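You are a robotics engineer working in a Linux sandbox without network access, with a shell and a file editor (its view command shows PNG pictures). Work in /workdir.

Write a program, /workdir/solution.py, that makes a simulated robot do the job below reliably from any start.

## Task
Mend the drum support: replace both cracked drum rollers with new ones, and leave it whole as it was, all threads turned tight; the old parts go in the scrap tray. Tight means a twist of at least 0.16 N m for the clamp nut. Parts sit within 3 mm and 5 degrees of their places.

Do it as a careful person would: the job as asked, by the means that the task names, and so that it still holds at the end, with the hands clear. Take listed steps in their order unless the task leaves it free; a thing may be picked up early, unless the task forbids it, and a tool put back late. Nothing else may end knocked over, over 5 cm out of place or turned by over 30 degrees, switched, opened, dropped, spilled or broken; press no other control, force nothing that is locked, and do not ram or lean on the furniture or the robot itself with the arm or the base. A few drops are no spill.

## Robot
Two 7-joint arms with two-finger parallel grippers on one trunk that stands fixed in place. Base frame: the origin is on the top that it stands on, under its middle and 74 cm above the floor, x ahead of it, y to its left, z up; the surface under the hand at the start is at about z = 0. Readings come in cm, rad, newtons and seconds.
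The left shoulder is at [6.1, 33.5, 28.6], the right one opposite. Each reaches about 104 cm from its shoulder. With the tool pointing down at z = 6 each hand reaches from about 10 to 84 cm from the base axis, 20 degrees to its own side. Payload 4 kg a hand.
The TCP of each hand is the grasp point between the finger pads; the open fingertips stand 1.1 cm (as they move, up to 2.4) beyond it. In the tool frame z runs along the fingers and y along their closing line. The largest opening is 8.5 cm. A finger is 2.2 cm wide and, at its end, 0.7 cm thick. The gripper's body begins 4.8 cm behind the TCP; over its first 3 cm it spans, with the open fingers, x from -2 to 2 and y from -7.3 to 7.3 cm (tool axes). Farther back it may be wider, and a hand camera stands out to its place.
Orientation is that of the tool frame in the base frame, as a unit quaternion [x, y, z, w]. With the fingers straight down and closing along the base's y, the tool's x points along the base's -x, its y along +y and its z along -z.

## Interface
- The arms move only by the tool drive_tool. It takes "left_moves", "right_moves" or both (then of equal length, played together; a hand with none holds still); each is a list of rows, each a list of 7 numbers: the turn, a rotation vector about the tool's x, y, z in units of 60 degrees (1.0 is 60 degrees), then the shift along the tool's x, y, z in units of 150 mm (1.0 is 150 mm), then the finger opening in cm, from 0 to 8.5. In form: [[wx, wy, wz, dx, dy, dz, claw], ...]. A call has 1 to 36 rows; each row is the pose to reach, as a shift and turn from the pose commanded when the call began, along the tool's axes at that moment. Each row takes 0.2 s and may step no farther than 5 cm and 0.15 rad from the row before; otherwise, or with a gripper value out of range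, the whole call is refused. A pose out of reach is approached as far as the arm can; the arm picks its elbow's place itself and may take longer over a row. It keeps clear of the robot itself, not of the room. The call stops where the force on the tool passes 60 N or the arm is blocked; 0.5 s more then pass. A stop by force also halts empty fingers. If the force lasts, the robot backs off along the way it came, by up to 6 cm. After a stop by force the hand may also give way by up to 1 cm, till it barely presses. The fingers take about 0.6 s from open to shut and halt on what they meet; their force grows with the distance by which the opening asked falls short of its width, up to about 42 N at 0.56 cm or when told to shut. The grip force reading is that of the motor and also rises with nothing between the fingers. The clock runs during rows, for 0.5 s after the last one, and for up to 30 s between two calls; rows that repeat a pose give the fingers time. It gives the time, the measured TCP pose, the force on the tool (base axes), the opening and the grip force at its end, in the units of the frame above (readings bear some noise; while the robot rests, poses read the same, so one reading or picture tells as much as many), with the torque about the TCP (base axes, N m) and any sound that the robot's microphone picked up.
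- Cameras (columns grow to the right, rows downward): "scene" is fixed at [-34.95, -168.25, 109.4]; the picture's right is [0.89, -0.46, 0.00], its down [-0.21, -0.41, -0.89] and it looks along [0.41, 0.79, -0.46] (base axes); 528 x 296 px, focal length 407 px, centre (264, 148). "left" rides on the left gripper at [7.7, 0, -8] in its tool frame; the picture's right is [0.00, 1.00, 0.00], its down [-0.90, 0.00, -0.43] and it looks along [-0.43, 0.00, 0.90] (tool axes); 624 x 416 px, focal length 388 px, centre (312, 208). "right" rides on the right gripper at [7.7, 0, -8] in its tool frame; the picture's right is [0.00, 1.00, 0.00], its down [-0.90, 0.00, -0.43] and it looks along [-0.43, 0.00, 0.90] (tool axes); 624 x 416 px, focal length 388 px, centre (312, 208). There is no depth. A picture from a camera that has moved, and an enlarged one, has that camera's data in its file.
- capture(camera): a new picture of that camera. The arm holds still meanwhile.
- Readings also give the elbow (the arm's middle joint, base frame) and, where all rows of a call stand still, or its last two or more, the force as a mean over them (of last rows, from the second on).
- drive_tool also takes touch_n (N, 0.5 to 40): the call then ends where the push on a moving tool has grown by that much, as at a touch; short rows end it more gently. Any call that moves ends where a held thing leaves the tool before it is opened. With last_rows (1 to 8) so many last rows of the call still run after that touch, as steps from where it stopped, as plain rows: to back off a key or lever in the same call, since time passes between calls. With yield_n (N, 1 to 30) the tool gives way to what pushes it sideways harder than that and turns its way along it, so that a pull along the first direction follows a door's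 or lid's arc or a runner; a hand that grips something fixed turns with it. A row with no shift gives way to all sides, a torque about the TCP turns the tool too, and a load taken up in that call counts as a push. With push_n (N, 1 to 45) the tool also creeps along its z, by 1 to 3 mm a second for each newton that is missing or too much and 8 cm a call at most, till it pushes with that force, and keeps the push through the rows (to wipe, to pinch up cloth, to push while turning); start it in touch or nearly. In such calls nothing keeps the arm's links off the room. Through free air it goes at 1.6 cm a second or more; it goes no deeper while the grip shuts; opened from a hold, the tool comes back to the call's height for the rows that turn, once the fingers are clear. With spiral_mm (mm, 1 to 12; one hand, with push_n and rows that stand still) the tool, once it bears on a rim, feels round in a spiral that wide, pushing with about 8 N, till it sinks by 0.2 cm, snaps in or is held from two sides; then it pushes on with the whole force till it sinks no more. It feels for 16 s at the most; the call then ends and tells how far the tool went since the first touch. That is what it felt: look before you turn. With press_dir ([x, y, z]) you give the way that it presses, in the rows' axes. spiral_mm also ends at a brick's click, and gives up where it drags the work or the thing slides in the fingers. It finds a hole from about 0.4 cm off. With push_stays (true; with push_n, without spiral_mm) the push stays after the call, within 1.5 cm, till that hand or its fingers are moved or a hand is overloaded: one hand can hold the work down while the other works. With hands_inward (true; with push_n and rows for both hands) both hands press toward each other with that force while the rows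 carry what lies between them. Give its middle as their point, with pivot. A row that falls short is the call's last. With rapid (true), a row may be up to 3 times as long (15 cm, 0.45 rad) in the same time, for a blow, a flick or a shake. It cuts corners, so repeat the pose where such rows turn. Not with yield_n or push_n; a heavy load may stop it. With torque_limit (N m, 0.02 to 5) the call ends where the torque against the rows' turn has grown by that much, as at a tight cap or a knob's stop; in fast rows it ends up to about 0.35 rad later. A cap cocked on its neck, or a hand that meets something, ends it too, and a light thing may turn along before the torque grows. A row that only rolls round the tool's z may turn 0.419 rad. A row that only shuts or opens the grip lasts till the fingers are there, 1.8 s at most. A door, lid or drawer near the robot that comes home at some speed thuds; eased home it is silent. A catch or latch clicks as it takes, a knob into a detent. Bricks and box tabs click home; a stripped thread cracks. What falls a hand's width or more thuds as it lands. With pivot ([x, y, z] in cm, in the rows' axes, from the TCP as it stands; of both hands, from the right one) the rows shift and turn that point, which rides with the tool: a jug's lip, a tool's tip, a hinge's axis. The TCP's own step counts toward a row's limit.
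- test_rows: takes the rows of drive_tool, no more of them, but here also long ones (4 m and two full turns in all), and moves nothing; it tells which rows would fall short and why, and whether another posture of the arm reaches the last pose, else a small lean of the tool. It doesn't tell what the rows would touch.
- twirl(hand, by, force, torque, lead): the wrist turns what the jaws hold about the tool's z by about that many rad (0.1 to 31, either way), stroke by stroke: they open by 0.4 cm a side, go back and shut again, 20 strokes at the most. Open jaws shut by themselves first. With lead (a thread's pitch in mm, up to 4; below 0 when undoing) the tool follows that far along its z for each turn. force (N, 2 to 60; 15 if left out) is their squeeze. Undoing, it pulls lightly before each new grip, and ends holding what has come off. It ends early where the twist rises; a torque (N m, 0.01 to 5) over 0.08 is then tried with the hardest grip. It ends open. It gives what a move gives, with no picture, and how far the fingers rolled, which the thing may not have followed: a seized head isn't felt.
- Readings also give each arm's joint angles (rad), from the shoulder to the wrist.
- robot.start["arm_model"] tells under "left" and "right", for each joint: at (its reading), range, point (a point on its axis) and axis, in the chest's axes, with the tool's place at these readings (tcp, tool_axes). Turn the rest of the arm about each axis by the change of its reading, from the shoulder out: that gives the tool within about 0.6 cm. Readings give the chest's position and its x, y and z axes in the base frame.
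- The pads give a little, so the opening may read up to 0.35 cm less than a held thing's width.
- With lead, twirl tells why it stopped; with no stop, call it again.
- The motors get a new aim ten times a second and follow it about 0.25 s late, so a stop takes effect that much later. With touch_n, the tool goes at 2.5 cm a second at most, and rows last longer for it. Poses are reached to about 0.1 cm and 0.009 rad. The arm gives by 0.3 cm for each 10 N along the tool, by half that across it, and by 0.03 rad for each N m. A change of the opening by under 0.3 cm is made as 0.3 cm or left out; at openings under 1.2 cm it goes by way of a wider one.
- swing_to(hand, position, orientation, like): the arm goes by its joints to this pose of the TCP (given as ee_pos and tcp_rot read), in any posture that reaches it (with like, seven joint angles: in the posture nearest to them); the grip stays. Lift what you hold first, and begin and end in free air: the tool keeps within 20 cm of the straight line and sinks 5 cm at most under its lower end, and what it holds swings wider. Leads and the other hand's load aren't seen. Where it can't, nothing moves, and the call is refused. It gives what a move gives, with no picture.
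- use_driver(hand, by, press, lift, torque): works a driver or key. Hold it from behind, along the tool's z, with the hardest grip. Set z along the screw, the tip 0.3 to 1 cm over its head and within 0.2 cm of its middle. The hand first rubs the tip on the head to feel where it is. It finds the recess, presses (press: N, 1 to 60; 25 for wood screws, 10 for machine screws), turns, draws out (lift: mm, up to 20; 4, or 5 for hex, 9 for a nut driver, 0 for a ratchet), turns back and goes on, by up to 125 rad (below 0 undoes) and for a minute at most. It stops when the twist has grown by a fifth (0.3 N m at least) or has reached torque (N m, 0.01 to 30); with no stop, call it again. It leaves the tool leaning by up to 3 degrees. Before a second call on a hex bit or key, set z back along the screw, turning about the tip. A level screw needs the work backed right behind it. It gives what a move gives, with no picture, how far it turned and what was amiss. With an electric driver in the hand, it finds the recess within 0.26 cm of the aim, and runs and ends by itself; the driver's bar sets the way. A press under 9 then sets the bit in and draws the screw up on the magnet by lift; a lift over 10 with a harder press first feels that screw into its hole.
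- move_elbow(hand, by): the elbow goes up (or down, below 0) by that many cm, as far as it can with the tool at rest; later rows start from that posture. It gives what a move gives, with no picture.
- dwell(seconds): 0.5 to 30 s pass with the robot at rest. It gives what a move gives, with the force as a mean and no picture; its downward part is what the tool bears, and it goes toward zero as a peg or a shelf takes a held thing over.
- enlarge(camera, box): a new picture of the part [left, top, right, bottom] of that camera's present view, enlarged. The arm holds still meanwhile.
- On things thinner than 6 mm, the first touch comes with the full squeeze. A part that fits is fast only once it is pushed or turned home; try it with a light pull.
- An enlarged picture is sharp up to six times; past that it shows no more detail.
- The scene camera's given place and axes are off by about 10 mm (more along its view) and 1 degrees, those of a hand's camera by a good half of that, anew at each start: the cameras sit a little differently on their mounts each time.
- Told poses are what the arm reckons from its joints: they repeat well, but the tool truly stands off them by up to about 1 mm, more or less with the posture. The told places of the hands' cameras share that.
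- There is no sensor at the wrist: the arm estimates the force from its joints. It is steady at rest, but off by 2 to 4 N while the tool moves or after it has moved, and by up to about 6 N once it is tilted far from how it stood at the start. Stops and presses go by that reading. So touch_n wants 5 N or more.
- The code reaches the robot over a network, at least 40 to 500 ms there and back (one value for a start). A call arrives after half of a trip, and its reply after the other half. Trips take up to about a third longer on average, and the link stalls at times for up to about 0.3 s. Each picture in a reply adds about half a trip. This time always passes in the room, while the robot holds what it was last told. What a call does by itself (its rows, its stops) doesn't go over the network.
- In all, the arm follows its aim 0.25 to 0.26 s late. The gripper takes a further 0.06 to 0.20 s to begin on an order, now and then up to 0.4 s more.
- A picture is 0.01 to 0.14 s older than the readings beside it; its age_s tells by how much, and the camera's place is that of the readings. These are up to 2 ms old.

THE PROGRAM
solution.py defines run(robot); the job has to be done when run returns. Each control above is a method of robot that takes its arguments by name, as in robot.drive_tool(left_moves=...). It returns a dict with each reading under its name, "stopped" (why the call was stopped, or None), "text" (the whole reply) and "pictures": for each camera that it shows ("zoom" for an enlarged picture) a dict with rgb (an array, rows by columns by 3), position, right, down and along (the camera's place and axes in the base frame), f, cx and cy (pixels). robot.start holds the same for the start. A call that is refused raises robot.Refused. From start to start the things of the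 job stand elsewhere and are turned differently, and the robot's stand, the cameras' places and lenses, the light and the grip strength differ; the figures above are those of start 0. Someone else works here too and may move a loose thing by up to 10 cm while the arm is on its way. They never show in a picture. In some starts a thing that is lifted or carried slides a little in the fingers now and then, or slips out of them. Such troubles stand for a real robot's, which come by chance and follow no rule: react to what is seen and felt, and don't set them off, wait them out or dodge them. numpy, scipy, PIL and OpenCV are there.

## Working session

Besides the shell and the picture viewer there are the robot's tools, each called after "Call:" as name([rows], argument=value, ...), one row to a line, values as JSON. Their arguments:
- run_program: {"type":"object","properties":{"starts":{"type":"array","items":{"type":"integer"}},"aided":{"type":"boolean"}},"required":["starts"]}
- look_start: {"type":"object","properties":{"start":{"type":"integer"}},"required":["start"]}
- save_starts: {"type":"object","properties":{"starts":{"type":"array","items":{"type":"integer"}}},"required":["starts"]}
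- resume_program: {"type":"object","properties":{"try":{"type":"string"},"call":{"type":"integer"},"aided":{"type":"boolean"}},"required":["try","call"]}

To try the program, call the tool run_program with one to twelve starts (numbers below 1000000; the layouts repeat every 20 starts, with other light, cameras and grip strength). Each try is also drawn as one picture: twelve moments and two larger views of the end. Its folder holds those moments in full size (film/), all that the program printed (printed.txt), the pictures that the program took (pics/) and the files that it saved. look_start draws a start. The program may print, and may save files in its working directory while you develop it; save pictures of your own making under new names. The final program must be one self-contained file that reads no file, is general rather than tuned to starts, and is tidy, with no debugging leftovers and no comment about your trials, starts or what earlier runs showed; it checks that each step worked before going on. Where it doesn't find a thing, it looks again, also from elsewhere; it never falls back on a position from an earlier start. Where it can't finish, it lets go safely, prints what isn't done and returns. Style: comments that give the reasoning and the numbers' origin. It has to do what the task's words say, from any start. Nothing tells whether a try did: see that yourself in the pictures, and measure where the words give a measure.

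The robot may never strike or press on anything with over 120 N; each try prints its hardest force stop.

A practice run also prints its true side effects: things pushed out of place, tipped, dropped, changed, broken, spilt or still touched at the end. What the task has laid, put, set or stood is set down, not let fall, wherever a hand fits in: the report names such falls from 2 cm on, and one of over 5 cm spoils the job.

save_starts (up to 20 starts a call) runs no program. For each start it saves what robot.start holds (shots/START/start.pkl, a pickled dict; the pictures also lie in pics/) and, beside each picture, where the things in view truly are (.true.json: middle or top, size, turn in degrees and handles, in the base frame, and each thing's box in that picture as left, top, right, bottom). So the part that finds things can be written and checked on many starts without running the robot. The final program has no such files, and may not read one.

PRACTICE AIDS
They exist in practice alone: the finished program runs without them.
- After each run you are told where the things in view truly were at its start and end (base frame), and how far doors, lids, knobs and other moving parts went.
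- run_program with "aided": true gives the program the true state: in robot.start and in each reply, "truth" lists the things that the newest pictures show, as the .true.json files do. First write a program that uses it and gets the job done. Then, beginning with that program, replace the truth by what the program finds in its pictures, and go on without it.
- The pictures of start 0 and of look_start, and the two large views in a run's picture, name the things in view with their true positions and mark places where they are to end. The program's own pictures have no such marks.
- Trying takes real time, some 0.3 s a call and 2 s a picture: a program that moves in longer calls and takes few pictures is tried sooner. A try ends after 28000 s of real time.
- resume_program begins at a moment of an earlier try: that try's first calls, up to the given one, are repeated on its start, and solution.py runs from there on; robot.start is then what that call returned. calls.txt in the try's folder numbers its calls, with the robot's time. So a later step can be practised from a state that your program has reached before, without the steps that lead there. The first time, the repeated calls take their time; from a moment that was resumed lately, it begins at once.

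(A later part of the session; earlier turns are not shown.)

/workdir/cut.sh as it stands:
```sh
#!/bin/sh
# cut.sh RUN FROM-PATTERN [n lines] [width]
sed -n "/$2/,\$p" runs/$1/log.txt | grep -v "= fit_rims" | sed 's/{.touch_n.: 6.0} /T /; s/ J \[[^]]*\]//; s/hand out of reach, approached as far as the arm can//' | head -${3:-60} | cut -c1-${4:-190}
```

Call:
run_program(starts=[24,27,39,42,53,57,47,50,52,33,28,59], aided=true)

```text
start 24: the program ran to its end; ended at 665 s after 239 calls; force stops 0; side effects: dr nut1 on the floor; picture: runs/042_start24/film.png
truly, at the start (base frame, cm): tie bar middle [60.0, 0.0, 8.6], turned -90.0 degrees; drum roller middle [45.4, 30.0, 1.5], turned 24.0 degrees; axle spacer middle [60.0, 10.0, 7.5], turned -90.0 degrees; drum roller middle [70.3, 24.6, 1.5], turned 116.0 degrees; axle spacer middle [60.0, -10.0, 7.5], turned -90.0 degrees; clamp nut middle [60.0, 10.0, 9.9], turned -90.0 degrees; clamp nut middle [60.0, -10.0, 9.9], turned -90.0 degrees; cracked drum roller middle [60.0, 10.0, 5.3], turned -90.0 degrees; cracked drum roller middle [60.0, -10.0, 5.3], turned -90.0 degrees; scrap top [60.0, -29.0, 0.4], turned -90.0 degrees; scrap tray middle [60.0, -29.0, 1.5], turned -90.0 degrees
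truly, at the end (base frame, cm): tie bar middle [60.0, 0.0, 8.6], turned -90.0 degrees; drum roller middle [45.4, 30.0, 1.5], turned 24.0 degrees; axle spacer middle [60.0, 10.0, 7.5], turned -90.0 degrees; drum roller middle [70.3, 24.6, 1.5], turned 116.0 degrees; axle spacer middle [60.0, -10.0, 7.5], turned -90.0 degrees; clamp nut middle [60.0, 10.0, 9.9], turned -90.0 degrees; clamp nut middle [-114.0, 2.3, -72.8], turned 110.0 degrees; cracked drum roller middle [60.0, 10.0, 5.3], turned -90.0 degrees; cracked drum roller middle [60.0, -10.0, 5.3], turned -90.0 degrees; scrap top [60.0, -29.0, 0.4], turned -90.0 degrees
inject clamp nut 0 from z 13.3 at 3.5
the clamp nut slipped out of the fingers; looking for it
inject clamp nut 0 from z 12.4 at 4.5
the clamp nut slipped out of the fingers; looking for it
Stopped: the clamp nut is not to be seen.  Not done: take off the right clamp nut; take off the left clamp nut; take off the tie bar; take off the right spacer; take off the left spacer; scrap the right cracked roller; scrap the left cracked roller; fit the right new roller; fit the left new roller; refit the right spacer; refit the left spacer; refit the tie bar; refit and tighten the right clamp nut; refit and tighten the left clamp nut; look the work over.

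start 27: the program ran to its end; ended at 1568 s after 377 calls; force stops 0; side effects: none; picture: runs/042_start27/film.png
truly, at the start (base frame, cm): tie bar middle [35.4, 14.1, 8.6], turned -45.0 degrees; drum roller middle [30.8, 4.0, 1.5], turned -98.0 degrees; axle spacer middle [42.4, 7.1, 7.5], turned -45.0 degrees; clamp nut middle [42.4, 7.1, 9.9], turned -45.0 degrees; cracked drum roller middle [28.3, 21.2, 5.3], turned -45.0 degrees; cracked drum roller middle [42.4, 7.1, 5.3], turned -45.0 degrees; scrap top [55.9, -6.4, 0.4], turned -45.0 degrees; leaflet middle [44.2, 37.3, 13.3], turned -48.0 degrees; scrap tray middle [55.9, -6.4, 1.5], turned -45.0 degrees
truly, at the end (base frame, cm): tie bar middle [35.3, 14.1, 8.6], turned -45.0 degrees; drum roller middle [42.5, 7.1, 5.3], turned -117.0 degrees; axle spacer middle [28.3, 21.1, 7.5], turned -72.0 degrees; drum roller middle [28.3, 21.2, 5.3], turned 84.0 degrees; axle spacer middle [42.5, 7.0, 7.5], turned -52.0 degrees; clamp nut middle [28.3, 21.2, 9.9], turned -45.0 degrees; clamp nut middle [42.4, 7.1, 9.9], turned 121.0 degrees; cracked drum roller middle [52.8, -9.5, 1.9], turned -176.0 degrees; cracked drum roller middle [59.2, -3.6, 1.9], turned -157.0 degrees; scrap top [56.0, -6.3, 0.4], turned -45.0 degrees; leaflet middle [44.2, 37.3, 13.3], turned -48.0 degrees; scrap tray middle [56.0, -6.3, 1.5], turned -45.0 degrees
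inject cracked roller 0 from z 6.6 at 4
the cracked roller slipped out of the fingers; looking for it
inject cracked roller 0 from z 6.6 at 4
the cracked roller slipped out of the fingers; looking for it
inject cracked roller 1 from z 6.6 at 3.5
the cracked roller slipped out of the fingers; looking for it
inject cracked roller 1 from z 6.6 at 3
the cracked roller slipped out of the fingers; looking for it
Both rollers are replaced, the nuts are tight and the old rollers are in the tray.

start 39: the program ran to its end; ended at 1664 s after 373 calls; force stops 0; side effects: none; picture: runs/042_start39/film.png
truly, at the start (base frame, cm): tie bar middle [60.0, 0.0, 8.6], turned -90.0 degrees; drum roller middle [57.3, 21.5, 1.5], turned -15.0 degrees; axle spacer middle [60.0, 10.0, 7.5], turned -90.0 degrees; drum roller middle [74.2, 28.3, 1.5], turned 177.0 degrees; axle spacer middle [60.0, -10.0, 7.5], turned -90.0 degrees; clamp nut middle [60.0, 10.0, 9.9], turned -90.0 degrees; clamp nut middle [60.0, -10.0, 9.9], turned -90.0 degrees; cracked drum roller middle [60.0, 10.0, 5.3], turned -90.0 degrees; cracked drum roller middle [60.0, -10.0, 5.3], turned -90.0 degrees; scrap top [60.0, -29.0, 0.4], turned -90.0 degrees; scrap tray middle [60.0, -29.0, 1.5], turned -90.0 degrees
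truly, at the end (base frame, cm): tie bar middle [60.0, 0.0, 8.6], turned -90.0 degrees; drum roller middle [60.0, -10.0, 5.3], turned -71.0 degrees; drum roller middle [60.1, 10.0, 5.3], turned 158.0 degrees; axle spacer middle [60.0, -10.1, 7.5], turned -89.0 degrees; clamp nut middle [60.0, 10.0, 9.9], turned 89.0 degrees; clamp nut middle [60.0, -10.0, 9.9], turned -89.0 degrees; cracked drum roller middle [55.8, -28.9, 1.9], turned -107.0 degrees; cracked drum roller middle [64.3, -29.2, 1.9], turned -104.0 degrees; scrap top [60.1, -29.0, 0.4], turned -90.0 degrees; scrap tray middle [60.1, -29.0, 1.5], turned -90.0 degrees; leaflet middle [87.4, -12.2, 13.3], turned -94.0 degrees
inject spacer 0 from z 9.4 at 4
the spacer slipped out of the fingers; looking for it
inject spacer 0 from z 9.4 at 4.5
the spacer slipped out of the fingers; looking for it
inject cracked roller 1 from z 6.6 at 5
the cracked roller slipped out of the fingers; looking for it
inject cracked roller 1 from z 6.6 at 3.5
the cracked roller slipped out of the fingers; looking for it
Both rollers are replaced, the nuts are tight and the old rollers are in the tray.

start 42: the program ran to its end; ended at 1627 s after 403 calls; force stops 0; side effects: none; picture: runs/042_start42/film.png
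truly, at the start (base frame, cm): tie bar middle [55.0, -5.0, 8.6], turned -90.0 degrees; drum roller middle [59.2, 19.0, 1.5], turned -138.0 degrees; axle spacer middle [55.0, 5.0, 7.5], turned -90.0 degrees; drum roller middle [58.4, 36.7, 1.5], turned 14.0 degrees; axle spacer middle [55.0, -15.0, 7.5], turned -90.0 degrees; clamp nut middle [55.0, 5.0, 9.9], turned -90.0 degrees; clamp nut middle [55.0, -15.0, 9.9], turned -90.0 degrees; cracked drum roller middle [55.0, 5.0, 5.3], turned -90.0 degrees; cracked drum roller middle [55.0, -15.0, 5.3], turned -90.0 degrees; scrap top [55.0, -34.0, 0.4], turned -90.0 degrees; scrap tray middle [55.0, -34.0, 1.5], turned -90.0 degrees
truly, at the end (base frame, cm): tie bar middle [55.0, -4.9, 8.6], turned -90.0 degrees; drum roller middle [55.0, -15.0, 5.3], turned -167.0 degrees; axle spacer middle [55.0, 5.0, 7.5], turned -98.0 degrees; drum roller middle [55.0, 5.0, 5.3], turned -18.0 degrees; axle spacer middle [54.9, -15.0, 7.5], turned -91.0 degrees; clamp nut middle [55.0, 5.0, 9.9], turned 82.0 degrees; clamp nut middle [55.0, -15.0, 9.9], turned -92.0 degrees; cracked drum roller middle [50.8, -34.0, 1.9], turned -118.0 degrees; cracked drum roller middle [59.4, -33.9, 1.9], turned -95.0 degrees; scrap top [55.1, -34.0, 0.4], turned -90.0 degrees; scrap tray middle [55.1, -34.0, 1.5], turned -90.0 degrees; leaflet middle [76.1, 0.8, 13.3], turned -89.0 degrees
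inject cracked roller 0 from z 6.8 at 3.5
the cracked roller slipped out of the fingers; looking for it
inject cracked roller 1 from z 6.6 at 5
the cracked roller slipped out of the fingers; looking for it
inject tie bar None from z 2.5 at 5
the tie bar slipped out of the fingers; looking for it
inject tie bar None from z 2.5 at 3.5
the tie bar slipped out of the fingers; looking for it
Both rollers are replaced, the nuts are tight and the old rollers are in the tray.

start 53: the program ran to its end; ended at 1632 s after 410 calls; force stops 0; side effects: none; picture: runs/042_start53/film.png
truly, at the start (base frame, cm): tie bar middle [60.0, -5.0, 8.6], turned -90.0 degrees; drum roller middle [52.6, -10.0, 1.5], turned -112.0 degrees; axle spacer middle [60.0, 5.0, 7.5], turned -90.0 degrees; drum roller middle [64.3, 29.0, 1.5], turned -69.0 degrees; axle spacer middle [60.0, -15.0, 7.5], turned -90.0 degrees; clamp nut middle [60.0, 5.0, 9.9], turned -90.0 degrees; clamp nut middle [60.0, -15.0, 9.9], turned -90.0 degrees; cracked drum roller middle [60.0, 5.0, 5.3], turned -90.0 degrees; cracked drum roller middle [60.0, -15.0, 5.3], turned -90.0 degrees; scrap top [60.0, -34.0, 0.4], turned -90.0 degrees; scrap tray middle [60.0, -34.0, 1.5], turned -90.0 degrees
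truly, at the end (base frame, cm): tie bar middle [60.0, -4.9, 8.6], turned -90.0 degrees; drum roller middle [60.0, -15.0, 5.3], turned -139.0 degrees; axle spacer middle [60.0, 5.0, 7.5], turned -93.0 degrees; drum roller middle [60.0, 5.0, 5.3], turned -98.0 degrees; axle spacer middle [59.9, -15.0, 7.5], turned -93.0 degrees; clamp nut middle [60.0, 5.0, 9.9], turned 14.0 degrees; clamp nut middle [60.0, -15.0, 9.9], turned -93.0 degrees; cracked drum roller middle [55.9, -33.9, 1.9], turned -106.0 degrees; cracked drum roller middle [64.2, -33.9, 1.9], turned -84.0 degrees; scrap top [60.1, -34.0, 0.4], turned -90.0 degrees; scrap tray middle [60.1, -34.0, 1.5], turned -90.0 degrees
inject clamp nut 1 from z 13.2 at 3.5
the clamp nut slipped out of the fingers; looking for it
inject cracked roller 0 from z 6.6 at 5
the cracked roller slipped out of the fingers; looking for it
inject tie bar None from z 2.5 at 3.5
the tie bar slipped out of the fingers; looking for it
inject tie bar None from z 2.5 at 3.5
the tie bar slipped out of the fingers; looking for it
Both rollers are replaced, the nuts are tight and the old rollers are in the tray.

start 57: the program ran to its end; ended at 2006 s after 420 calls; force stops 0; side effects: none; picture: runs/042_start57/film.png
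truly, at the start (base frame, cm): tie bar middle [55.0, 5.0, 8.6], turned -90.0 degrees; drum roller middle [67.3, 26.8, 1.5], turned -132.0 degrees; axle spacer middle [55.0, 15.0, 7.5], turned -90.0 degrees; drum roller middle [53.8, 48.6, 1.5], turned -66.0 degrees; axle spacer middle [55.0, -5.0, 7.5], turned -90.0 degrees; clamp nut middle [55.0, 15.0, 9.9], turned -90.0 degrees; clamp nut middle [55.0, -5.0, 9.9], turned -90.0 degrees; cracked drum roller middle [55.0, 15.0, 5.3], turned -90.0 degrees; cracked drum roller middle [55.0, -5.0, 5.3], turned -90.0 degrees; scrap top [55.0, -24.0, 0.4], turned -90.0 degrees; scrap tray middle [55.0, -24.0, 1.5], turned -90.0 degrees
truly, at the end (base frame, cm): tie bar middle [55.0, 5.1, 8.6], turned -90.0 degrees; drum roller middle [55.1, -5.0, 5.3], turned 138.0 degrees; axle spacer middle [55.0, 15.0, 7.5], turned -89.0 degrees; drum roller middle [55.0, 15.0, 5.3], turned -104.0 degrees; axle spacer middle [55.0, -5.1, 7.5], turned -93.0 degrees; clamp nut middle [55.0, 15.0, 9.9], turned 94.0 degrees; clamp nut middle [55.0, -5.0, 9.9], turned 4.0 degrees; cracked drum roller middle [50.8, -23.8, 1.9], turned -122.0 degrees; cracked drum roller middle [59.4, -24.0, 1.9], turned -102.0 degrees; scrap top [55.1, -24.0, 0.4], turned -90.0 degrees; scrap tray middle [55.1, -24.0, 1.5], turned -90.0 degrees; leaflet middle [83.6, -6.8, 13.3], turned -97.0 degrees
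inject clamp nut 0 from z 13.3 at 5
the clamp nut slipped out of the fingers; looking for it
inject clamp nut 0 from z 13.0 at 3.5
the clamp nut slipped out of the fingers; looking for it
inject cracked roller 0 from z 6.6 at 4
the cracked roller slipped out of the fingers; looking for it
inject new roller 1 from z 2.8 at 5
the new roller slipped out of the fingers; looking for it
Both rollers are replaced, the nuts are tight and the old rollers are in the tray.

start 47: the program ran to its end; ended at 1564 s after 521 calls; force stops 0; side effects: none; picture: runs/042_start47/film.png
truly, at the start (base frame, cm): tie bar middle [35.4, 14.1, 8.6], turned -45.0 degrees; drum roller middle [30.8, 4.0, 1.5], turned -98.0 degrees; drum roller middle [13.3, 15.8, 1.5], turned 99.0 degrees; axle spacer middle [42.4, 7.1, 7.5], turned -45.0 degrees; clamp nut middle [28.3, 21.2, 9.9], turned -45.0 degrees; clamp nut middle [42.4, 7.1, 9.9], turned -45.0 degrees; cracked drum roller middle [28.3, 21.2, 5.3], turned -45.0 degrees; cracked drum roller middle [42.4, 7.1, 5.3], turned -45.0 degrees; scrap top [55.9, -6.4, 0.4], turned -45.0 degrees; leaflet middle [44.2, 37.3, 13.3], turned -48.0 degrees; scrap tray middle [55.9, -6.4, 1.5], turned -45.0 degrees
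truly, at the end (base frame, cm): tie bar middle [20.6, -2.1, 0.5], turned -45.0 degrees; drum roller middle [42.5, 7.1, 5.3], turned -117.0 degrees; axle spacer middle [27.0, 2.0, 0.7], turned -37.0 degrees; drum roller middle [28.3, 21.3, 5.3], turned 85.0 degrees; axle spacer middle [42.5, 7.0, 7.5], turned -46.0 degrees; clamp nut middle [2.2, 14.8, 0.8], turned 34.0 degrees; clamp nut middle [37.9, -9.5, 0.8], turned 104.0 degrees; cracked drum roller middle [53.2, -9.3, 1.9], turned -179.0 degrees; cracked drum roller middle [59.0, -3.4, 1.9], turned -163.0 degrees; scrap top [56.1, -6.3, 0.4], turned -45.0 degrees; leaflet middle [44.2, 37.3, 13.3], turned -48.0 degrees
inject clamp nut 1 from z 13.4 at 3
the clamp nut slipped out of the fingers; looking for it
inject cracked roller 0 from z 6.6 at 4
the cracked roller slipped out of the fingers; looking for it
inject cracked roller 0 from z 6.6 at 4.5
the cracked roller slipped out of the fingers; looking for it
inject spacer 1 from z 2.6 at 5
the spacer slipped out of the fingers; looking for it
the spacer slipped out of the fingers; looking for it
Stopped: the spacer could not be gripped.  Not done: refit the left spacer; refit the tie bar; refit and tighten the right clamp nut; refit and tighten the left clamp nut; look the work over.

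start 50: the program ran to its end; ended at 882 s after 288 calls; force stops 1, the hardest at 83 N; side effects: none; picture: runs/042_start50/film.png
truly, at the start (base frame, cm): tie bar middle [35.4, 7.1, 8.6], turned -45.0 degrees; axle spacer middle [42.4, 0.0, 7.5], turned -45.0 degrees; clamp nut middle [42.4, 0.0, 9.9], turned -45.0 degrees; cracked drum roller middle [42.4, 0.0, 5.3], turned -45.0 degrees; scrap top [55.9, -13.4, 0.4], turned -45.0 degrees; scrap tray middle [55.9, -13.4, 1.5], turned -45.0 degrees; leaflet middle [55.3, 29.7, 13.3], turned -51.0 degrees
truly, at the end (base frame, cm): tie bar middle [35.4, 7.1, 8.6], turned -45.0 degrees; drum roller middle [25.5, 0.7, 1.5], turned -58.0 degrees; axle spacer middle [28.3, 14.1, 7.5], turned -45.0 degrees; axle spacer middle [42.4, 0.0, 7.5], turned -45.0 degrees; clamp nut middle [28.3, 14.1, 9.9], turned -45.0 degrees; clamp nut middle [42.4, 0.0, 10.7], turned 4.0 degrees; cracked drum roller middle [28.3, 14.1, 5.3], turned -45.0 degrees; cracked drum roller middle [42.4, 0.0, 5.3], turned -45.0 degrees; scrap top [55.9, -13.4, 0.4], turned -45.0 degrees; leaflet middle [55.3, 29.7, 13.3], turned -51.0 degrees
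inject clamp nut 0 from z 12.9 at 4
the clamp nut slipped out of the fingers; looking for it
the clamp nut slipped out of the fingers; looking for it
inject clamp nut 0 from z 12.5 at 4
the clamp nut slipped out of the fingers; looking for it
the clamp nut slipped out of the fingers; looking for it
the clamp nut slipped out of the fingers; looking for it
the clamp nut slipped out of the fingers; looking for it
the clamp nut slipped out of the fingers; looking for it
the clamp nut slipped out of the fingers; looking for it
Stopped: the clamp nut does not get to its place.  Not done: take off the right clamp nut; take off the left clamp nut; take off the tie bar; take off the right spacer; take off the left spacer; scrap the right cracked roller; scrap the left cracked roller; fit the right new roller; fit the left new roller; refit the right spacer; refit the left spacer; refit the tie bar; refit and tighten the right clamp nut; refit and tighten the left clamp nut; look the work over.

start 52: the program ran to its end; ended at 1744 s after 462 calls; force stops 0; side effects: none; picture: runs/042_start52/film.png
truly, at the start (base frame, cm): tie bar middle [60.0, 0.0, 8.6], turned -90.0 degrees; drum roller middle [71.4, 7.0, 1.5], turned -74.0 degrees; axle spacer middle [60.0, 10.0, 7.5], turned -90.0 degrees; drum roller middle [79.0, 39.1, 1.5], turned 106.0 degrees; axle spacer middle [60.0, -10.0, 7.5], turned -90.0 degrees; clamp nut middle [60.0, 10.0, 9.9], turned -90.0 degrees; clamp nut middle [60.0, -10.0, 9.9], turned -90.0 degrees; cracked drum roller middle [60.0, 10.0, 5.3], turned -90.0 degrees; cracked drum roller middle [60.0, -10.0, 5.3], turned -90.0 degrees; scrap top [60.0, -29.0, 0.4], turned -90.0 degrees; scrap tray middle [60.0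, -29.0, 1.5], turned -90.0 degrees
truly, at the end (base frame, cm): tie bar middle [60.0, 0.0, 8.6], turned -90.0 degrees; drum roller middle [60.1, -10.0, 5.3], turned -132.0 degrees; axle spacer middle [60.1, 10.0, 7.5], turned -91.0 degrees; drum roller middle [60.0, 9.9, 5.3], turned -132.0 degrees; axle spacer middle [59.9, -10.0, 7.5], turned 179.0 degrees; clamp nut middle [60.0, 10.0, 9.9], turned 90.0 degrees; clamp nut middle [60.0, -10.0, 9.9], turned -43.0 degrees; cracked drum roller middle [56.3, -29.0, 1.9], turned -114.0 degrees; cracked drum roller middle [64.3, -29.0, 1.9], turned -100.0 degrees; scrap top [60.1, -29.0, 0.4], turned -90.0 degrees; scrap tray middle [60.1, -29.0, 1.5], turned -90.0 degrees
inject clamp nut 0 from z 13.2 at 4
the clamp nut slipped out of the fingers; looking for it
inject cracked roller 0 from z 6.6 at 5
the cracked roller slipped out of the fingers; looking for it
inject new roller 0 from z 2.8 at 3.5
the new roller slipped out of the fingers; looking for it
inject spacer 0 from z 2.6 at 5
the spacer slipped out of the fingers; looking for it
Both rollers are replaced, the nuts are tight and the old rollers are in the tray.

start 33: the program ran to its end; ended at 1713 s after 412 calls; force stops 0; side effects: none; picture: runs/042_start33/film.png
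truly, at the start (base frame, cm): tie bar middle [60.0, -5.0, 8.6], turned -90.0 degrees; drum roller middle [52.6, -10.0, 1.5], turned -112.0 degrees; axle spacer middle [60.0, 5.0, 7.5], turned -90.0 degrees; drum roller middle [64.3, 29.0, 1.5], turned -69.0 degrees; axle spacer middle [60.0, -15.0, 7.5], turned -90.0 degrees; clamp nut middle [60.0, 5.0, 9.9], turned -90.0 degrees; clamp nut middle [60.0, -15.0, 9.9], turned -90.0 degrees; cracked drum roller middle [60.0, 5.0, 5.3], turned -90.0 degrees; cracked drum roller middle [60.0, -15.0, 5.3], turned -90.0 degrees; scrap top [60.0, -34.0, 0.4], turned -90.0 degrees; scrap tray middle [60.0, -34.0, 1.5], turned -90.0 degrees
truly, at the end (base frame, cm): tie bar middle [60.1, -5.1, 8.6], turned -90.0 degrees; drum roller middle [60.0, -15.1, 5.3], turned -140.0 degrees; axle spacer middle [60.0, 5.0, 7.5], turned 74.0 degrees; drum roller middle [60.1, 5.0, 5.3], turned -92.0 degrees; axle spacer middle [60.0, -15.1, 7.5], turned -94.0 degrees; clamp nut middle [60.0, 5.0, 9.9], turned 85.0 degrees; clamp nut middle [60.0, -15.0, 9.9], turned -94.0 degrees; cracked drum roller middle [56.1, -33.9, 1.9], turned -105.0 degrees; cracked drum roller middle [64.3, -34.0, 1.9], turned -89.0 degrees; scrap top [60.1, -34.0, 0.4], turned -90.0 degrees; scrap tray middle [60.1, -34.0, 1.5], turned -90.0 degrees
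inject tie bar None from z 10.7 at 4
the tie bar slipped out of the fingers; looking for it
inject tie bar None from z 10.7 at 4.5
the tie bar slipped out of the fingers; looking for it
inject cracked roller 0 from z 6.6 at 3
the cracked roller slipped out of the fingers; looking for it
inject spacer 1 from z 2.6 at 3.5
the spacer slipped out of the fingers; looking for it
Both rollers are replaced, the nuts are tight and the old rollers are in the tray.

start 28: the program ran to its end; ended at 1676 s after 438 calls; force stops 0; side effects: none; picture: runs/042_start28/film.png
truly, at the start (base frame, cm): tie bar middle [55.0, 5.0, 8.6], turned -90.0 degrees; drum roller middle [62.7, 25.4, 1.5], turned -32.0 degrees; axle spacer middle [55.0, 15.0, 7.5], turned -90.0 degrees; drum roller middle [66.8, 49.5, 1.5], turned 92.0 degrees; axle spacer middle [55.0, -5.0, 7.5], turned -90.0 degrees; clamp nut middle [55.0, 15.0, 9.9], turned -90.0 degrees; clamp nut middle [55.0, -5.0, 9.9], turned -90.0 degrees; cracked drum roller middle [55.0, 15.0, 5.3], turned -90.0 degrees; cracked drum roller middle [55.0, -5.0, 5.3], turned -90.0 degrees; scrap top [55.0, -24.0, 0.4], turned -90.0 degrees; scrap tray middle [55.0, -24.0, 1.5], turned -90.0 degrees
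truly, at the end (base frame, cm): tie bar middle [55.0, 5.0, 8.6], turned -90.0 degrees; drum roller middle [55.0, -5.0, 5.3], turned -56.0 degrees; axle spacer middle [54.9, 15.0, 7.5], turned -89.0 degrees; drum roller middle [55.0, 15.0, 5.3], turned 56.0 degrees; axle spacer middle [55.0, -4.9, 7.5], turned -85.0 degrees; clamp nut middle [55.0, 15.0, 9.9], turned 44.0 degrees; clamp nut middle [55.0, -5.0, 9.9], turned -81.0 degrees; cracked drum roller middle [50.8, -24.1, 1.9], turned -123.0 degrees; cracked drum roller middle [59.5, -24.0, 1.9], turned -101.0 degrees; scrap top [55.1, -24.0, 0.4], turned -90.0 degrees; scrap tray middle [55.1, -24.0, 1.5], turned -90.0 degrees; leaflet middle [83.4, -5.7, 13.3], turned -90.0 degrees
inject clamp nut 1 from z 13.4 at 3.5
the clamp nut slipped out of the fingers; looking for it
inject tie bar None from z 10.7 at 3.5
the tie bar slipped out of the fingers; looking for it
inject new roller 0 from z 2.8 at 4
the new roller slipped out of the fingers; looking for it
inject new roller 0 from z 2.8 at 5
the new roller slipped out of the fingers; looking for it
Both rollers are replaced, the nuts are tight and the old rollers are in the tray.

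start 59: the program ran to its end; ended at 1505 s after 513 calls; force stops 0; side effects: none; picture: runs/042_start59/film.png
truly, at the start (base frame, cm): tie bar middle [60.0, 0.0, 8.6], turned -90.0 degrees; drum roller middle [57.3, 21.5, 1.5], turned -15.0 degrees; axle spacer middle [60.0, 10.0, 7.5], turned -90.0 degrees; drum roller middle [74.2, 28.3, 1.5], turned 177.0 degrees; axle spacer middle [60.0, -10.0, 7.5], turned -90.0 degrees; clamp nut middle [60.0, 10.0, 9.9], turned -90.0 degrees; clamp nut middle [60.0, -10.0, 9.9], turned -90.0 degrees; cracked drum roller middle [60.0, 10.0, 5.3], turned -90.0 degrees; cracked drum roller middle [60.0, -10.0, 5.3], turned -90.0 degrees; scrap top [60.0, -29.0, 0.4], turned -90.0 degrees; scrap tray middle [60.0, -29.0, 1.5], turned -90.0 degrees
truly, at the end (base frame, cm): tie bar middle [45.4, 1.0, 0.5], turned -90.0 degrees; thrust washer middle [60.0, 10.0, 3.7], turned -90.0 degrees; drum roller middle [59.9, -10.0, 5.3], turned -71.0 degrees; axle spacer middle [38.1, 20.2, 0.7], turned -98.0 degrees; drum roller middle [60.0, 10.0, 5.3], turned 158.0 degrees; clamp nut middle [46.0, 20.0, 0.8], turned 94.0 degrees; cracked drum roller middle [55.8, -29.1, 1.9], turned -114.0 degrees
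inject spacer 1 from z 9.4 at 4
the spacer slipped out of the fingers; looking for it
inject spacer 1 from z 9.4 at 4
the spacer slipped out of the fingers; looking for it
inject spacer 0 from z 2.6 at 5
the spacer slipped out of the fingers; looking for it
Stopped: the spacer is not to be seen.  Not done: refit the right spacer; refit the left spacer; refit the tie bar; refit and tighten the right clamp nut; refit and tighten the left clamp nut; look the work over.
```

```bash
cd /workdir; ./cut.sh 042_start50 "INJECT clamp nut" 200 250 | grep -v "V[0-9]*$" | grep -v "fit_outline\|make_out" | grep -v "drive . *t .* w 8.[45]" | head -75
```

```text
  INJECT clamp nut 4
  #106 drive r  t 442.3 p [42.54, -0.02, 19.3] F [0.5, 0.3, -1.1] w 3.39 
  #107 drive r  t 444.0 p [42.55, -0.01, 19.3] F [0.1, 1.4, -0.5] w 0.0 
 < unscrew RAISED Slipped('the clamp nut slipped out of the fingers')
 > search  clamp nut0@[42.49, -0.04, 0.0]
   #109 move_ r {'by': 30} t 447.1 p [42.5, 0.0, 19.25] F [0.2, 1.1, 0.0] w 8.5 ['right : row 1']
 FOUND clamp nut0@[42.49, 0.0, 10.05] fitted False tilt 90 head 30 TRUE [42.4, 0.0, 10.7]t0y58.0
 > pick  clamp nut0@[42.49, 0.0, 10.05] aside
  = plan_pick  clamp nut0@[42.49, 0.0, 10.05] aside -> (left,[41.61, -0.5, 12.46],30.00,-32)
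  > park  right
  #125 drive l  t 483.0 p [41.51, -0.34, 16.14] F [1.1, 0.6, -0.4] w 4.65 
  #126 drive l T t 486.9 p [41.53, -0.53, 12.54] F [0.8, 1.1, 0.1] w 4.65 
  #127 drive l  t 488.9 p [41.55, -0.57, 12.53] F [2.6, -2.0, -0.5] w 2.48 
  #128 drive l  t 490.6 p [41.57, -0.56, 12.65] F [16.2, -9.4, -43.7] w 2.42 
 > set_aside  left clamp nut0@[42.49, 0.0, 10.05] aside
   #129 drive l  t 492.4 p [41.69, -0.69, 19.11] F [1.0, -0.7, 0.0] w 0.0 ['stopped in row 4 (left hand): the held thing left the tool; the commanded pose is now the measured one']
  < set_down RAISED Slipped('the clamp nut slipped out of the fingers')
 < set_aside RAISED Slipped('the clamp nut slipped out of the fingers')
 > search  clamp nut0@[42.61, -0.27, 0.0]
   > park  left
 FOUND clamp nut0@[42.49, 0.03, 10.05] fitted False tilt 90 head 30 TRUE [42.4, 0.0, 10.7]t0y44.0
 > pick  clamp nut0@[42.49, 0.03, 10.05] aside
  = plan_pick  clamp nut0@[42.49, 0.03, 10.05] aside -> (left,[41.62, -0.48, 12.46],30.00,-32)
  > park  right
  #147 drive l  t 536.1 p [41.68, -0.44, 16.01] F [0.7, -0.2, -1.3] w 4.65 
  #148 drive l T t 539.3 p [41.66, -0.48, 12.49] F [2.1, 0.7, -0.7] w 4.65 
  #149 drive l  t 541.9 p [41.67, -0.49, 12.5] F [4.3, 0.4, 2.2] w 2.52 
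  INJECT clamp nut 4
  #150 drive l  t 544.3 p [41.56, -0.49, 18.7] F [1.6, -0.8, -0.9] w 3.43 
  #151 drive l  t 546.5 p [41.57, -0.49, 18.77] F [-0.1, 0.4, -0.7] w 0.0 
 < pick RAISED Slipped('the clamp nut slipped out of the fingers')
 > search  clamp nut0@[42.42, -0.01, 0.0]
   > park  left
   > park  right
    #155 move_ r {'by': 30} t 557.5 p [32.95, -3.04, 34.07] F [-0.3, 0.9, 0.9] w 8.5 ['right : row 1']
   #159 move_ r {'by': 30} t 567.2 p [32.88, -3.09, 34.06] F [-0.1, 0.0, 0.5] w 8.5 ['right : row 1']
   > park  right
    #163 move_ r {'by': 30} t 572.0 p [33.27, -2.19, 34.21] F [-1.4, -0.1, -0.3] w 8.5 ['right : row 1']
   #167 move_ r {'by': 30} t 583.8 p [34.49, 5.99, 34.12] F [0.7, 1.0, -0.8] w 8.5 ['right : row 1']
   #174 move_ r {'by': 30} t 597.1 p [51.65, -3.81, 34.11] F [0.4, 1.5, 1.0] w 8.5 ['right : row 1']
 FOUND clamp nut0@[42.49, 0.0, 10.05] fitted False tilt 90 head 30 TRUE [42.4, 0.0, 10.7]t0y51.0
 > pick  clamp nut0@[42.49, 0.0, 10.05] aside
  = plan_pick  clamp nut0@[42.49, 0.0, 10.05] aside -> (left,[41.62, -0.5, 12.46],30.00,-32)
  > park  right
  #179 drive l  t 617.2 p [41.68, -0.4, 16.09] F [-0.8, -0.5, -0.4] w 4.65 
  #180 drive l T t 621.1 p [41.62, -0.55, 12.55] F [1.5, 1.3, 0.7] w 4.65 
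  #181 drive l  t 623.0 p [41.63, -0.52, 12.51] F [2.2, 0.5, 0.2] w 2.42 
  #182 drive l  t 624.8 p [41.71, -0.51, 12.6] F [17.1, -10.2, -41.1] w 2.42 
 > set_aside  left clamp nut0@[42.49, 0.0, 10.05] aside
   #183 drive l  t 626.9 p [41.78, -1.01, 20.65] F [1.6, -1.4, -0.7] w 0.0 ['stopped in row 4 (left hand): the held thing left the tool; the commanded pose is now the measured one']
  < set_down RAISED Slipped('the clamp nut slipped out of the fingers')
 < set_aside RAISED Slipped('the clamp nut slipped out of the fingers')
 > search  clamp nut0@[42.64, -0.49, 0.0]
   > park  left
 FOUND clamp nut0@[42.46, -0.01, 10.05] fitted False tilt 90 head 30 TRUE [42.4, 0.0, 10.7]t0y40.0
 > pick  clamp nut0@[42.46, -0.01, 10.05] aside
  = plan_pick  clamp nut0@[42.46, -0.01, 10.05] aside -> (left,[41.59, -0.51, 12.46],30.00,-32)
  > park  right
   #200 move_ r {'by': 30} t 663.7 p [44.84, -10.19, 34.05] F [0.4, 0.8, 1.0] w 8.5 ['right : row 1']
  #203 drive l  t 675.3 p [41.57, -0.39, 16.06] F [3.2, -0.2, -0.7] w 4.65 
  #204 drive l T t 678.4 p [41.55, -0.47, 12.51] F [1.1, 0.4, 0.1] w 4.65 
  #205 drive l  t 680.3 p [41.66, -0.51, 12.58] F [3.8, -0.2, -0.8] w 2.55 
  #206 drive l  t 682.0 p [41.6, -0.43, 16.11] F [2.3, 0.9, 1.3] w 0.0 ['stopped in row 4 (left hand): the held thing left the tool; the commanded pose is now the measured one']
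 < pick RAISED Slipped('the clamp nut slipped out of the fingers')
 > search  clamp nut0@[42.41, -0.08, 0.0]
   > park  left
 FOUND clamp nut0@[42.5, 0.02, 10.05] fitted False tilt 90 head 30 TRUE [42.4, 0.0, 10.7]t0y47.0
 > pick  clamp nut0@[42.5, 0.02, 10.05] aside
  = plan_pick  clamp nut0@[42.5, 0.02, 10.05] aside -> (left,[41.63, -0.48, 12.46],30.00,-32)
  > park  right
   #221 move_ r {'by': 30} t 716.1 p [44.56, -9.72, 34.03] F [-0.4, 0.5, -0.4] w 8.5 ['right : row 1']
  #224 drive l  t 728.0 p [41.7, -0.5, 16.07] F [0.6, 0.3, -0.8] w 4.65 
  #225 drive l T t 731.8 p [41.65, -0.59, 12.46] F [1.6, 0.4, 1.6] w 4.65 
  #226 drive l  t 733.8 p [41.61, -0.54, 12.45] F [0.6, 1.6, 2.0] w 2.48 
  #227 drive l  t 735.8 p [41.68, -0.56, 16.08] F [2.9, 0.8, 0.2] w 0.0 ['stopped in row 4 (left hand): the held thing left the tool; the commanded pose is now the measured one']
```

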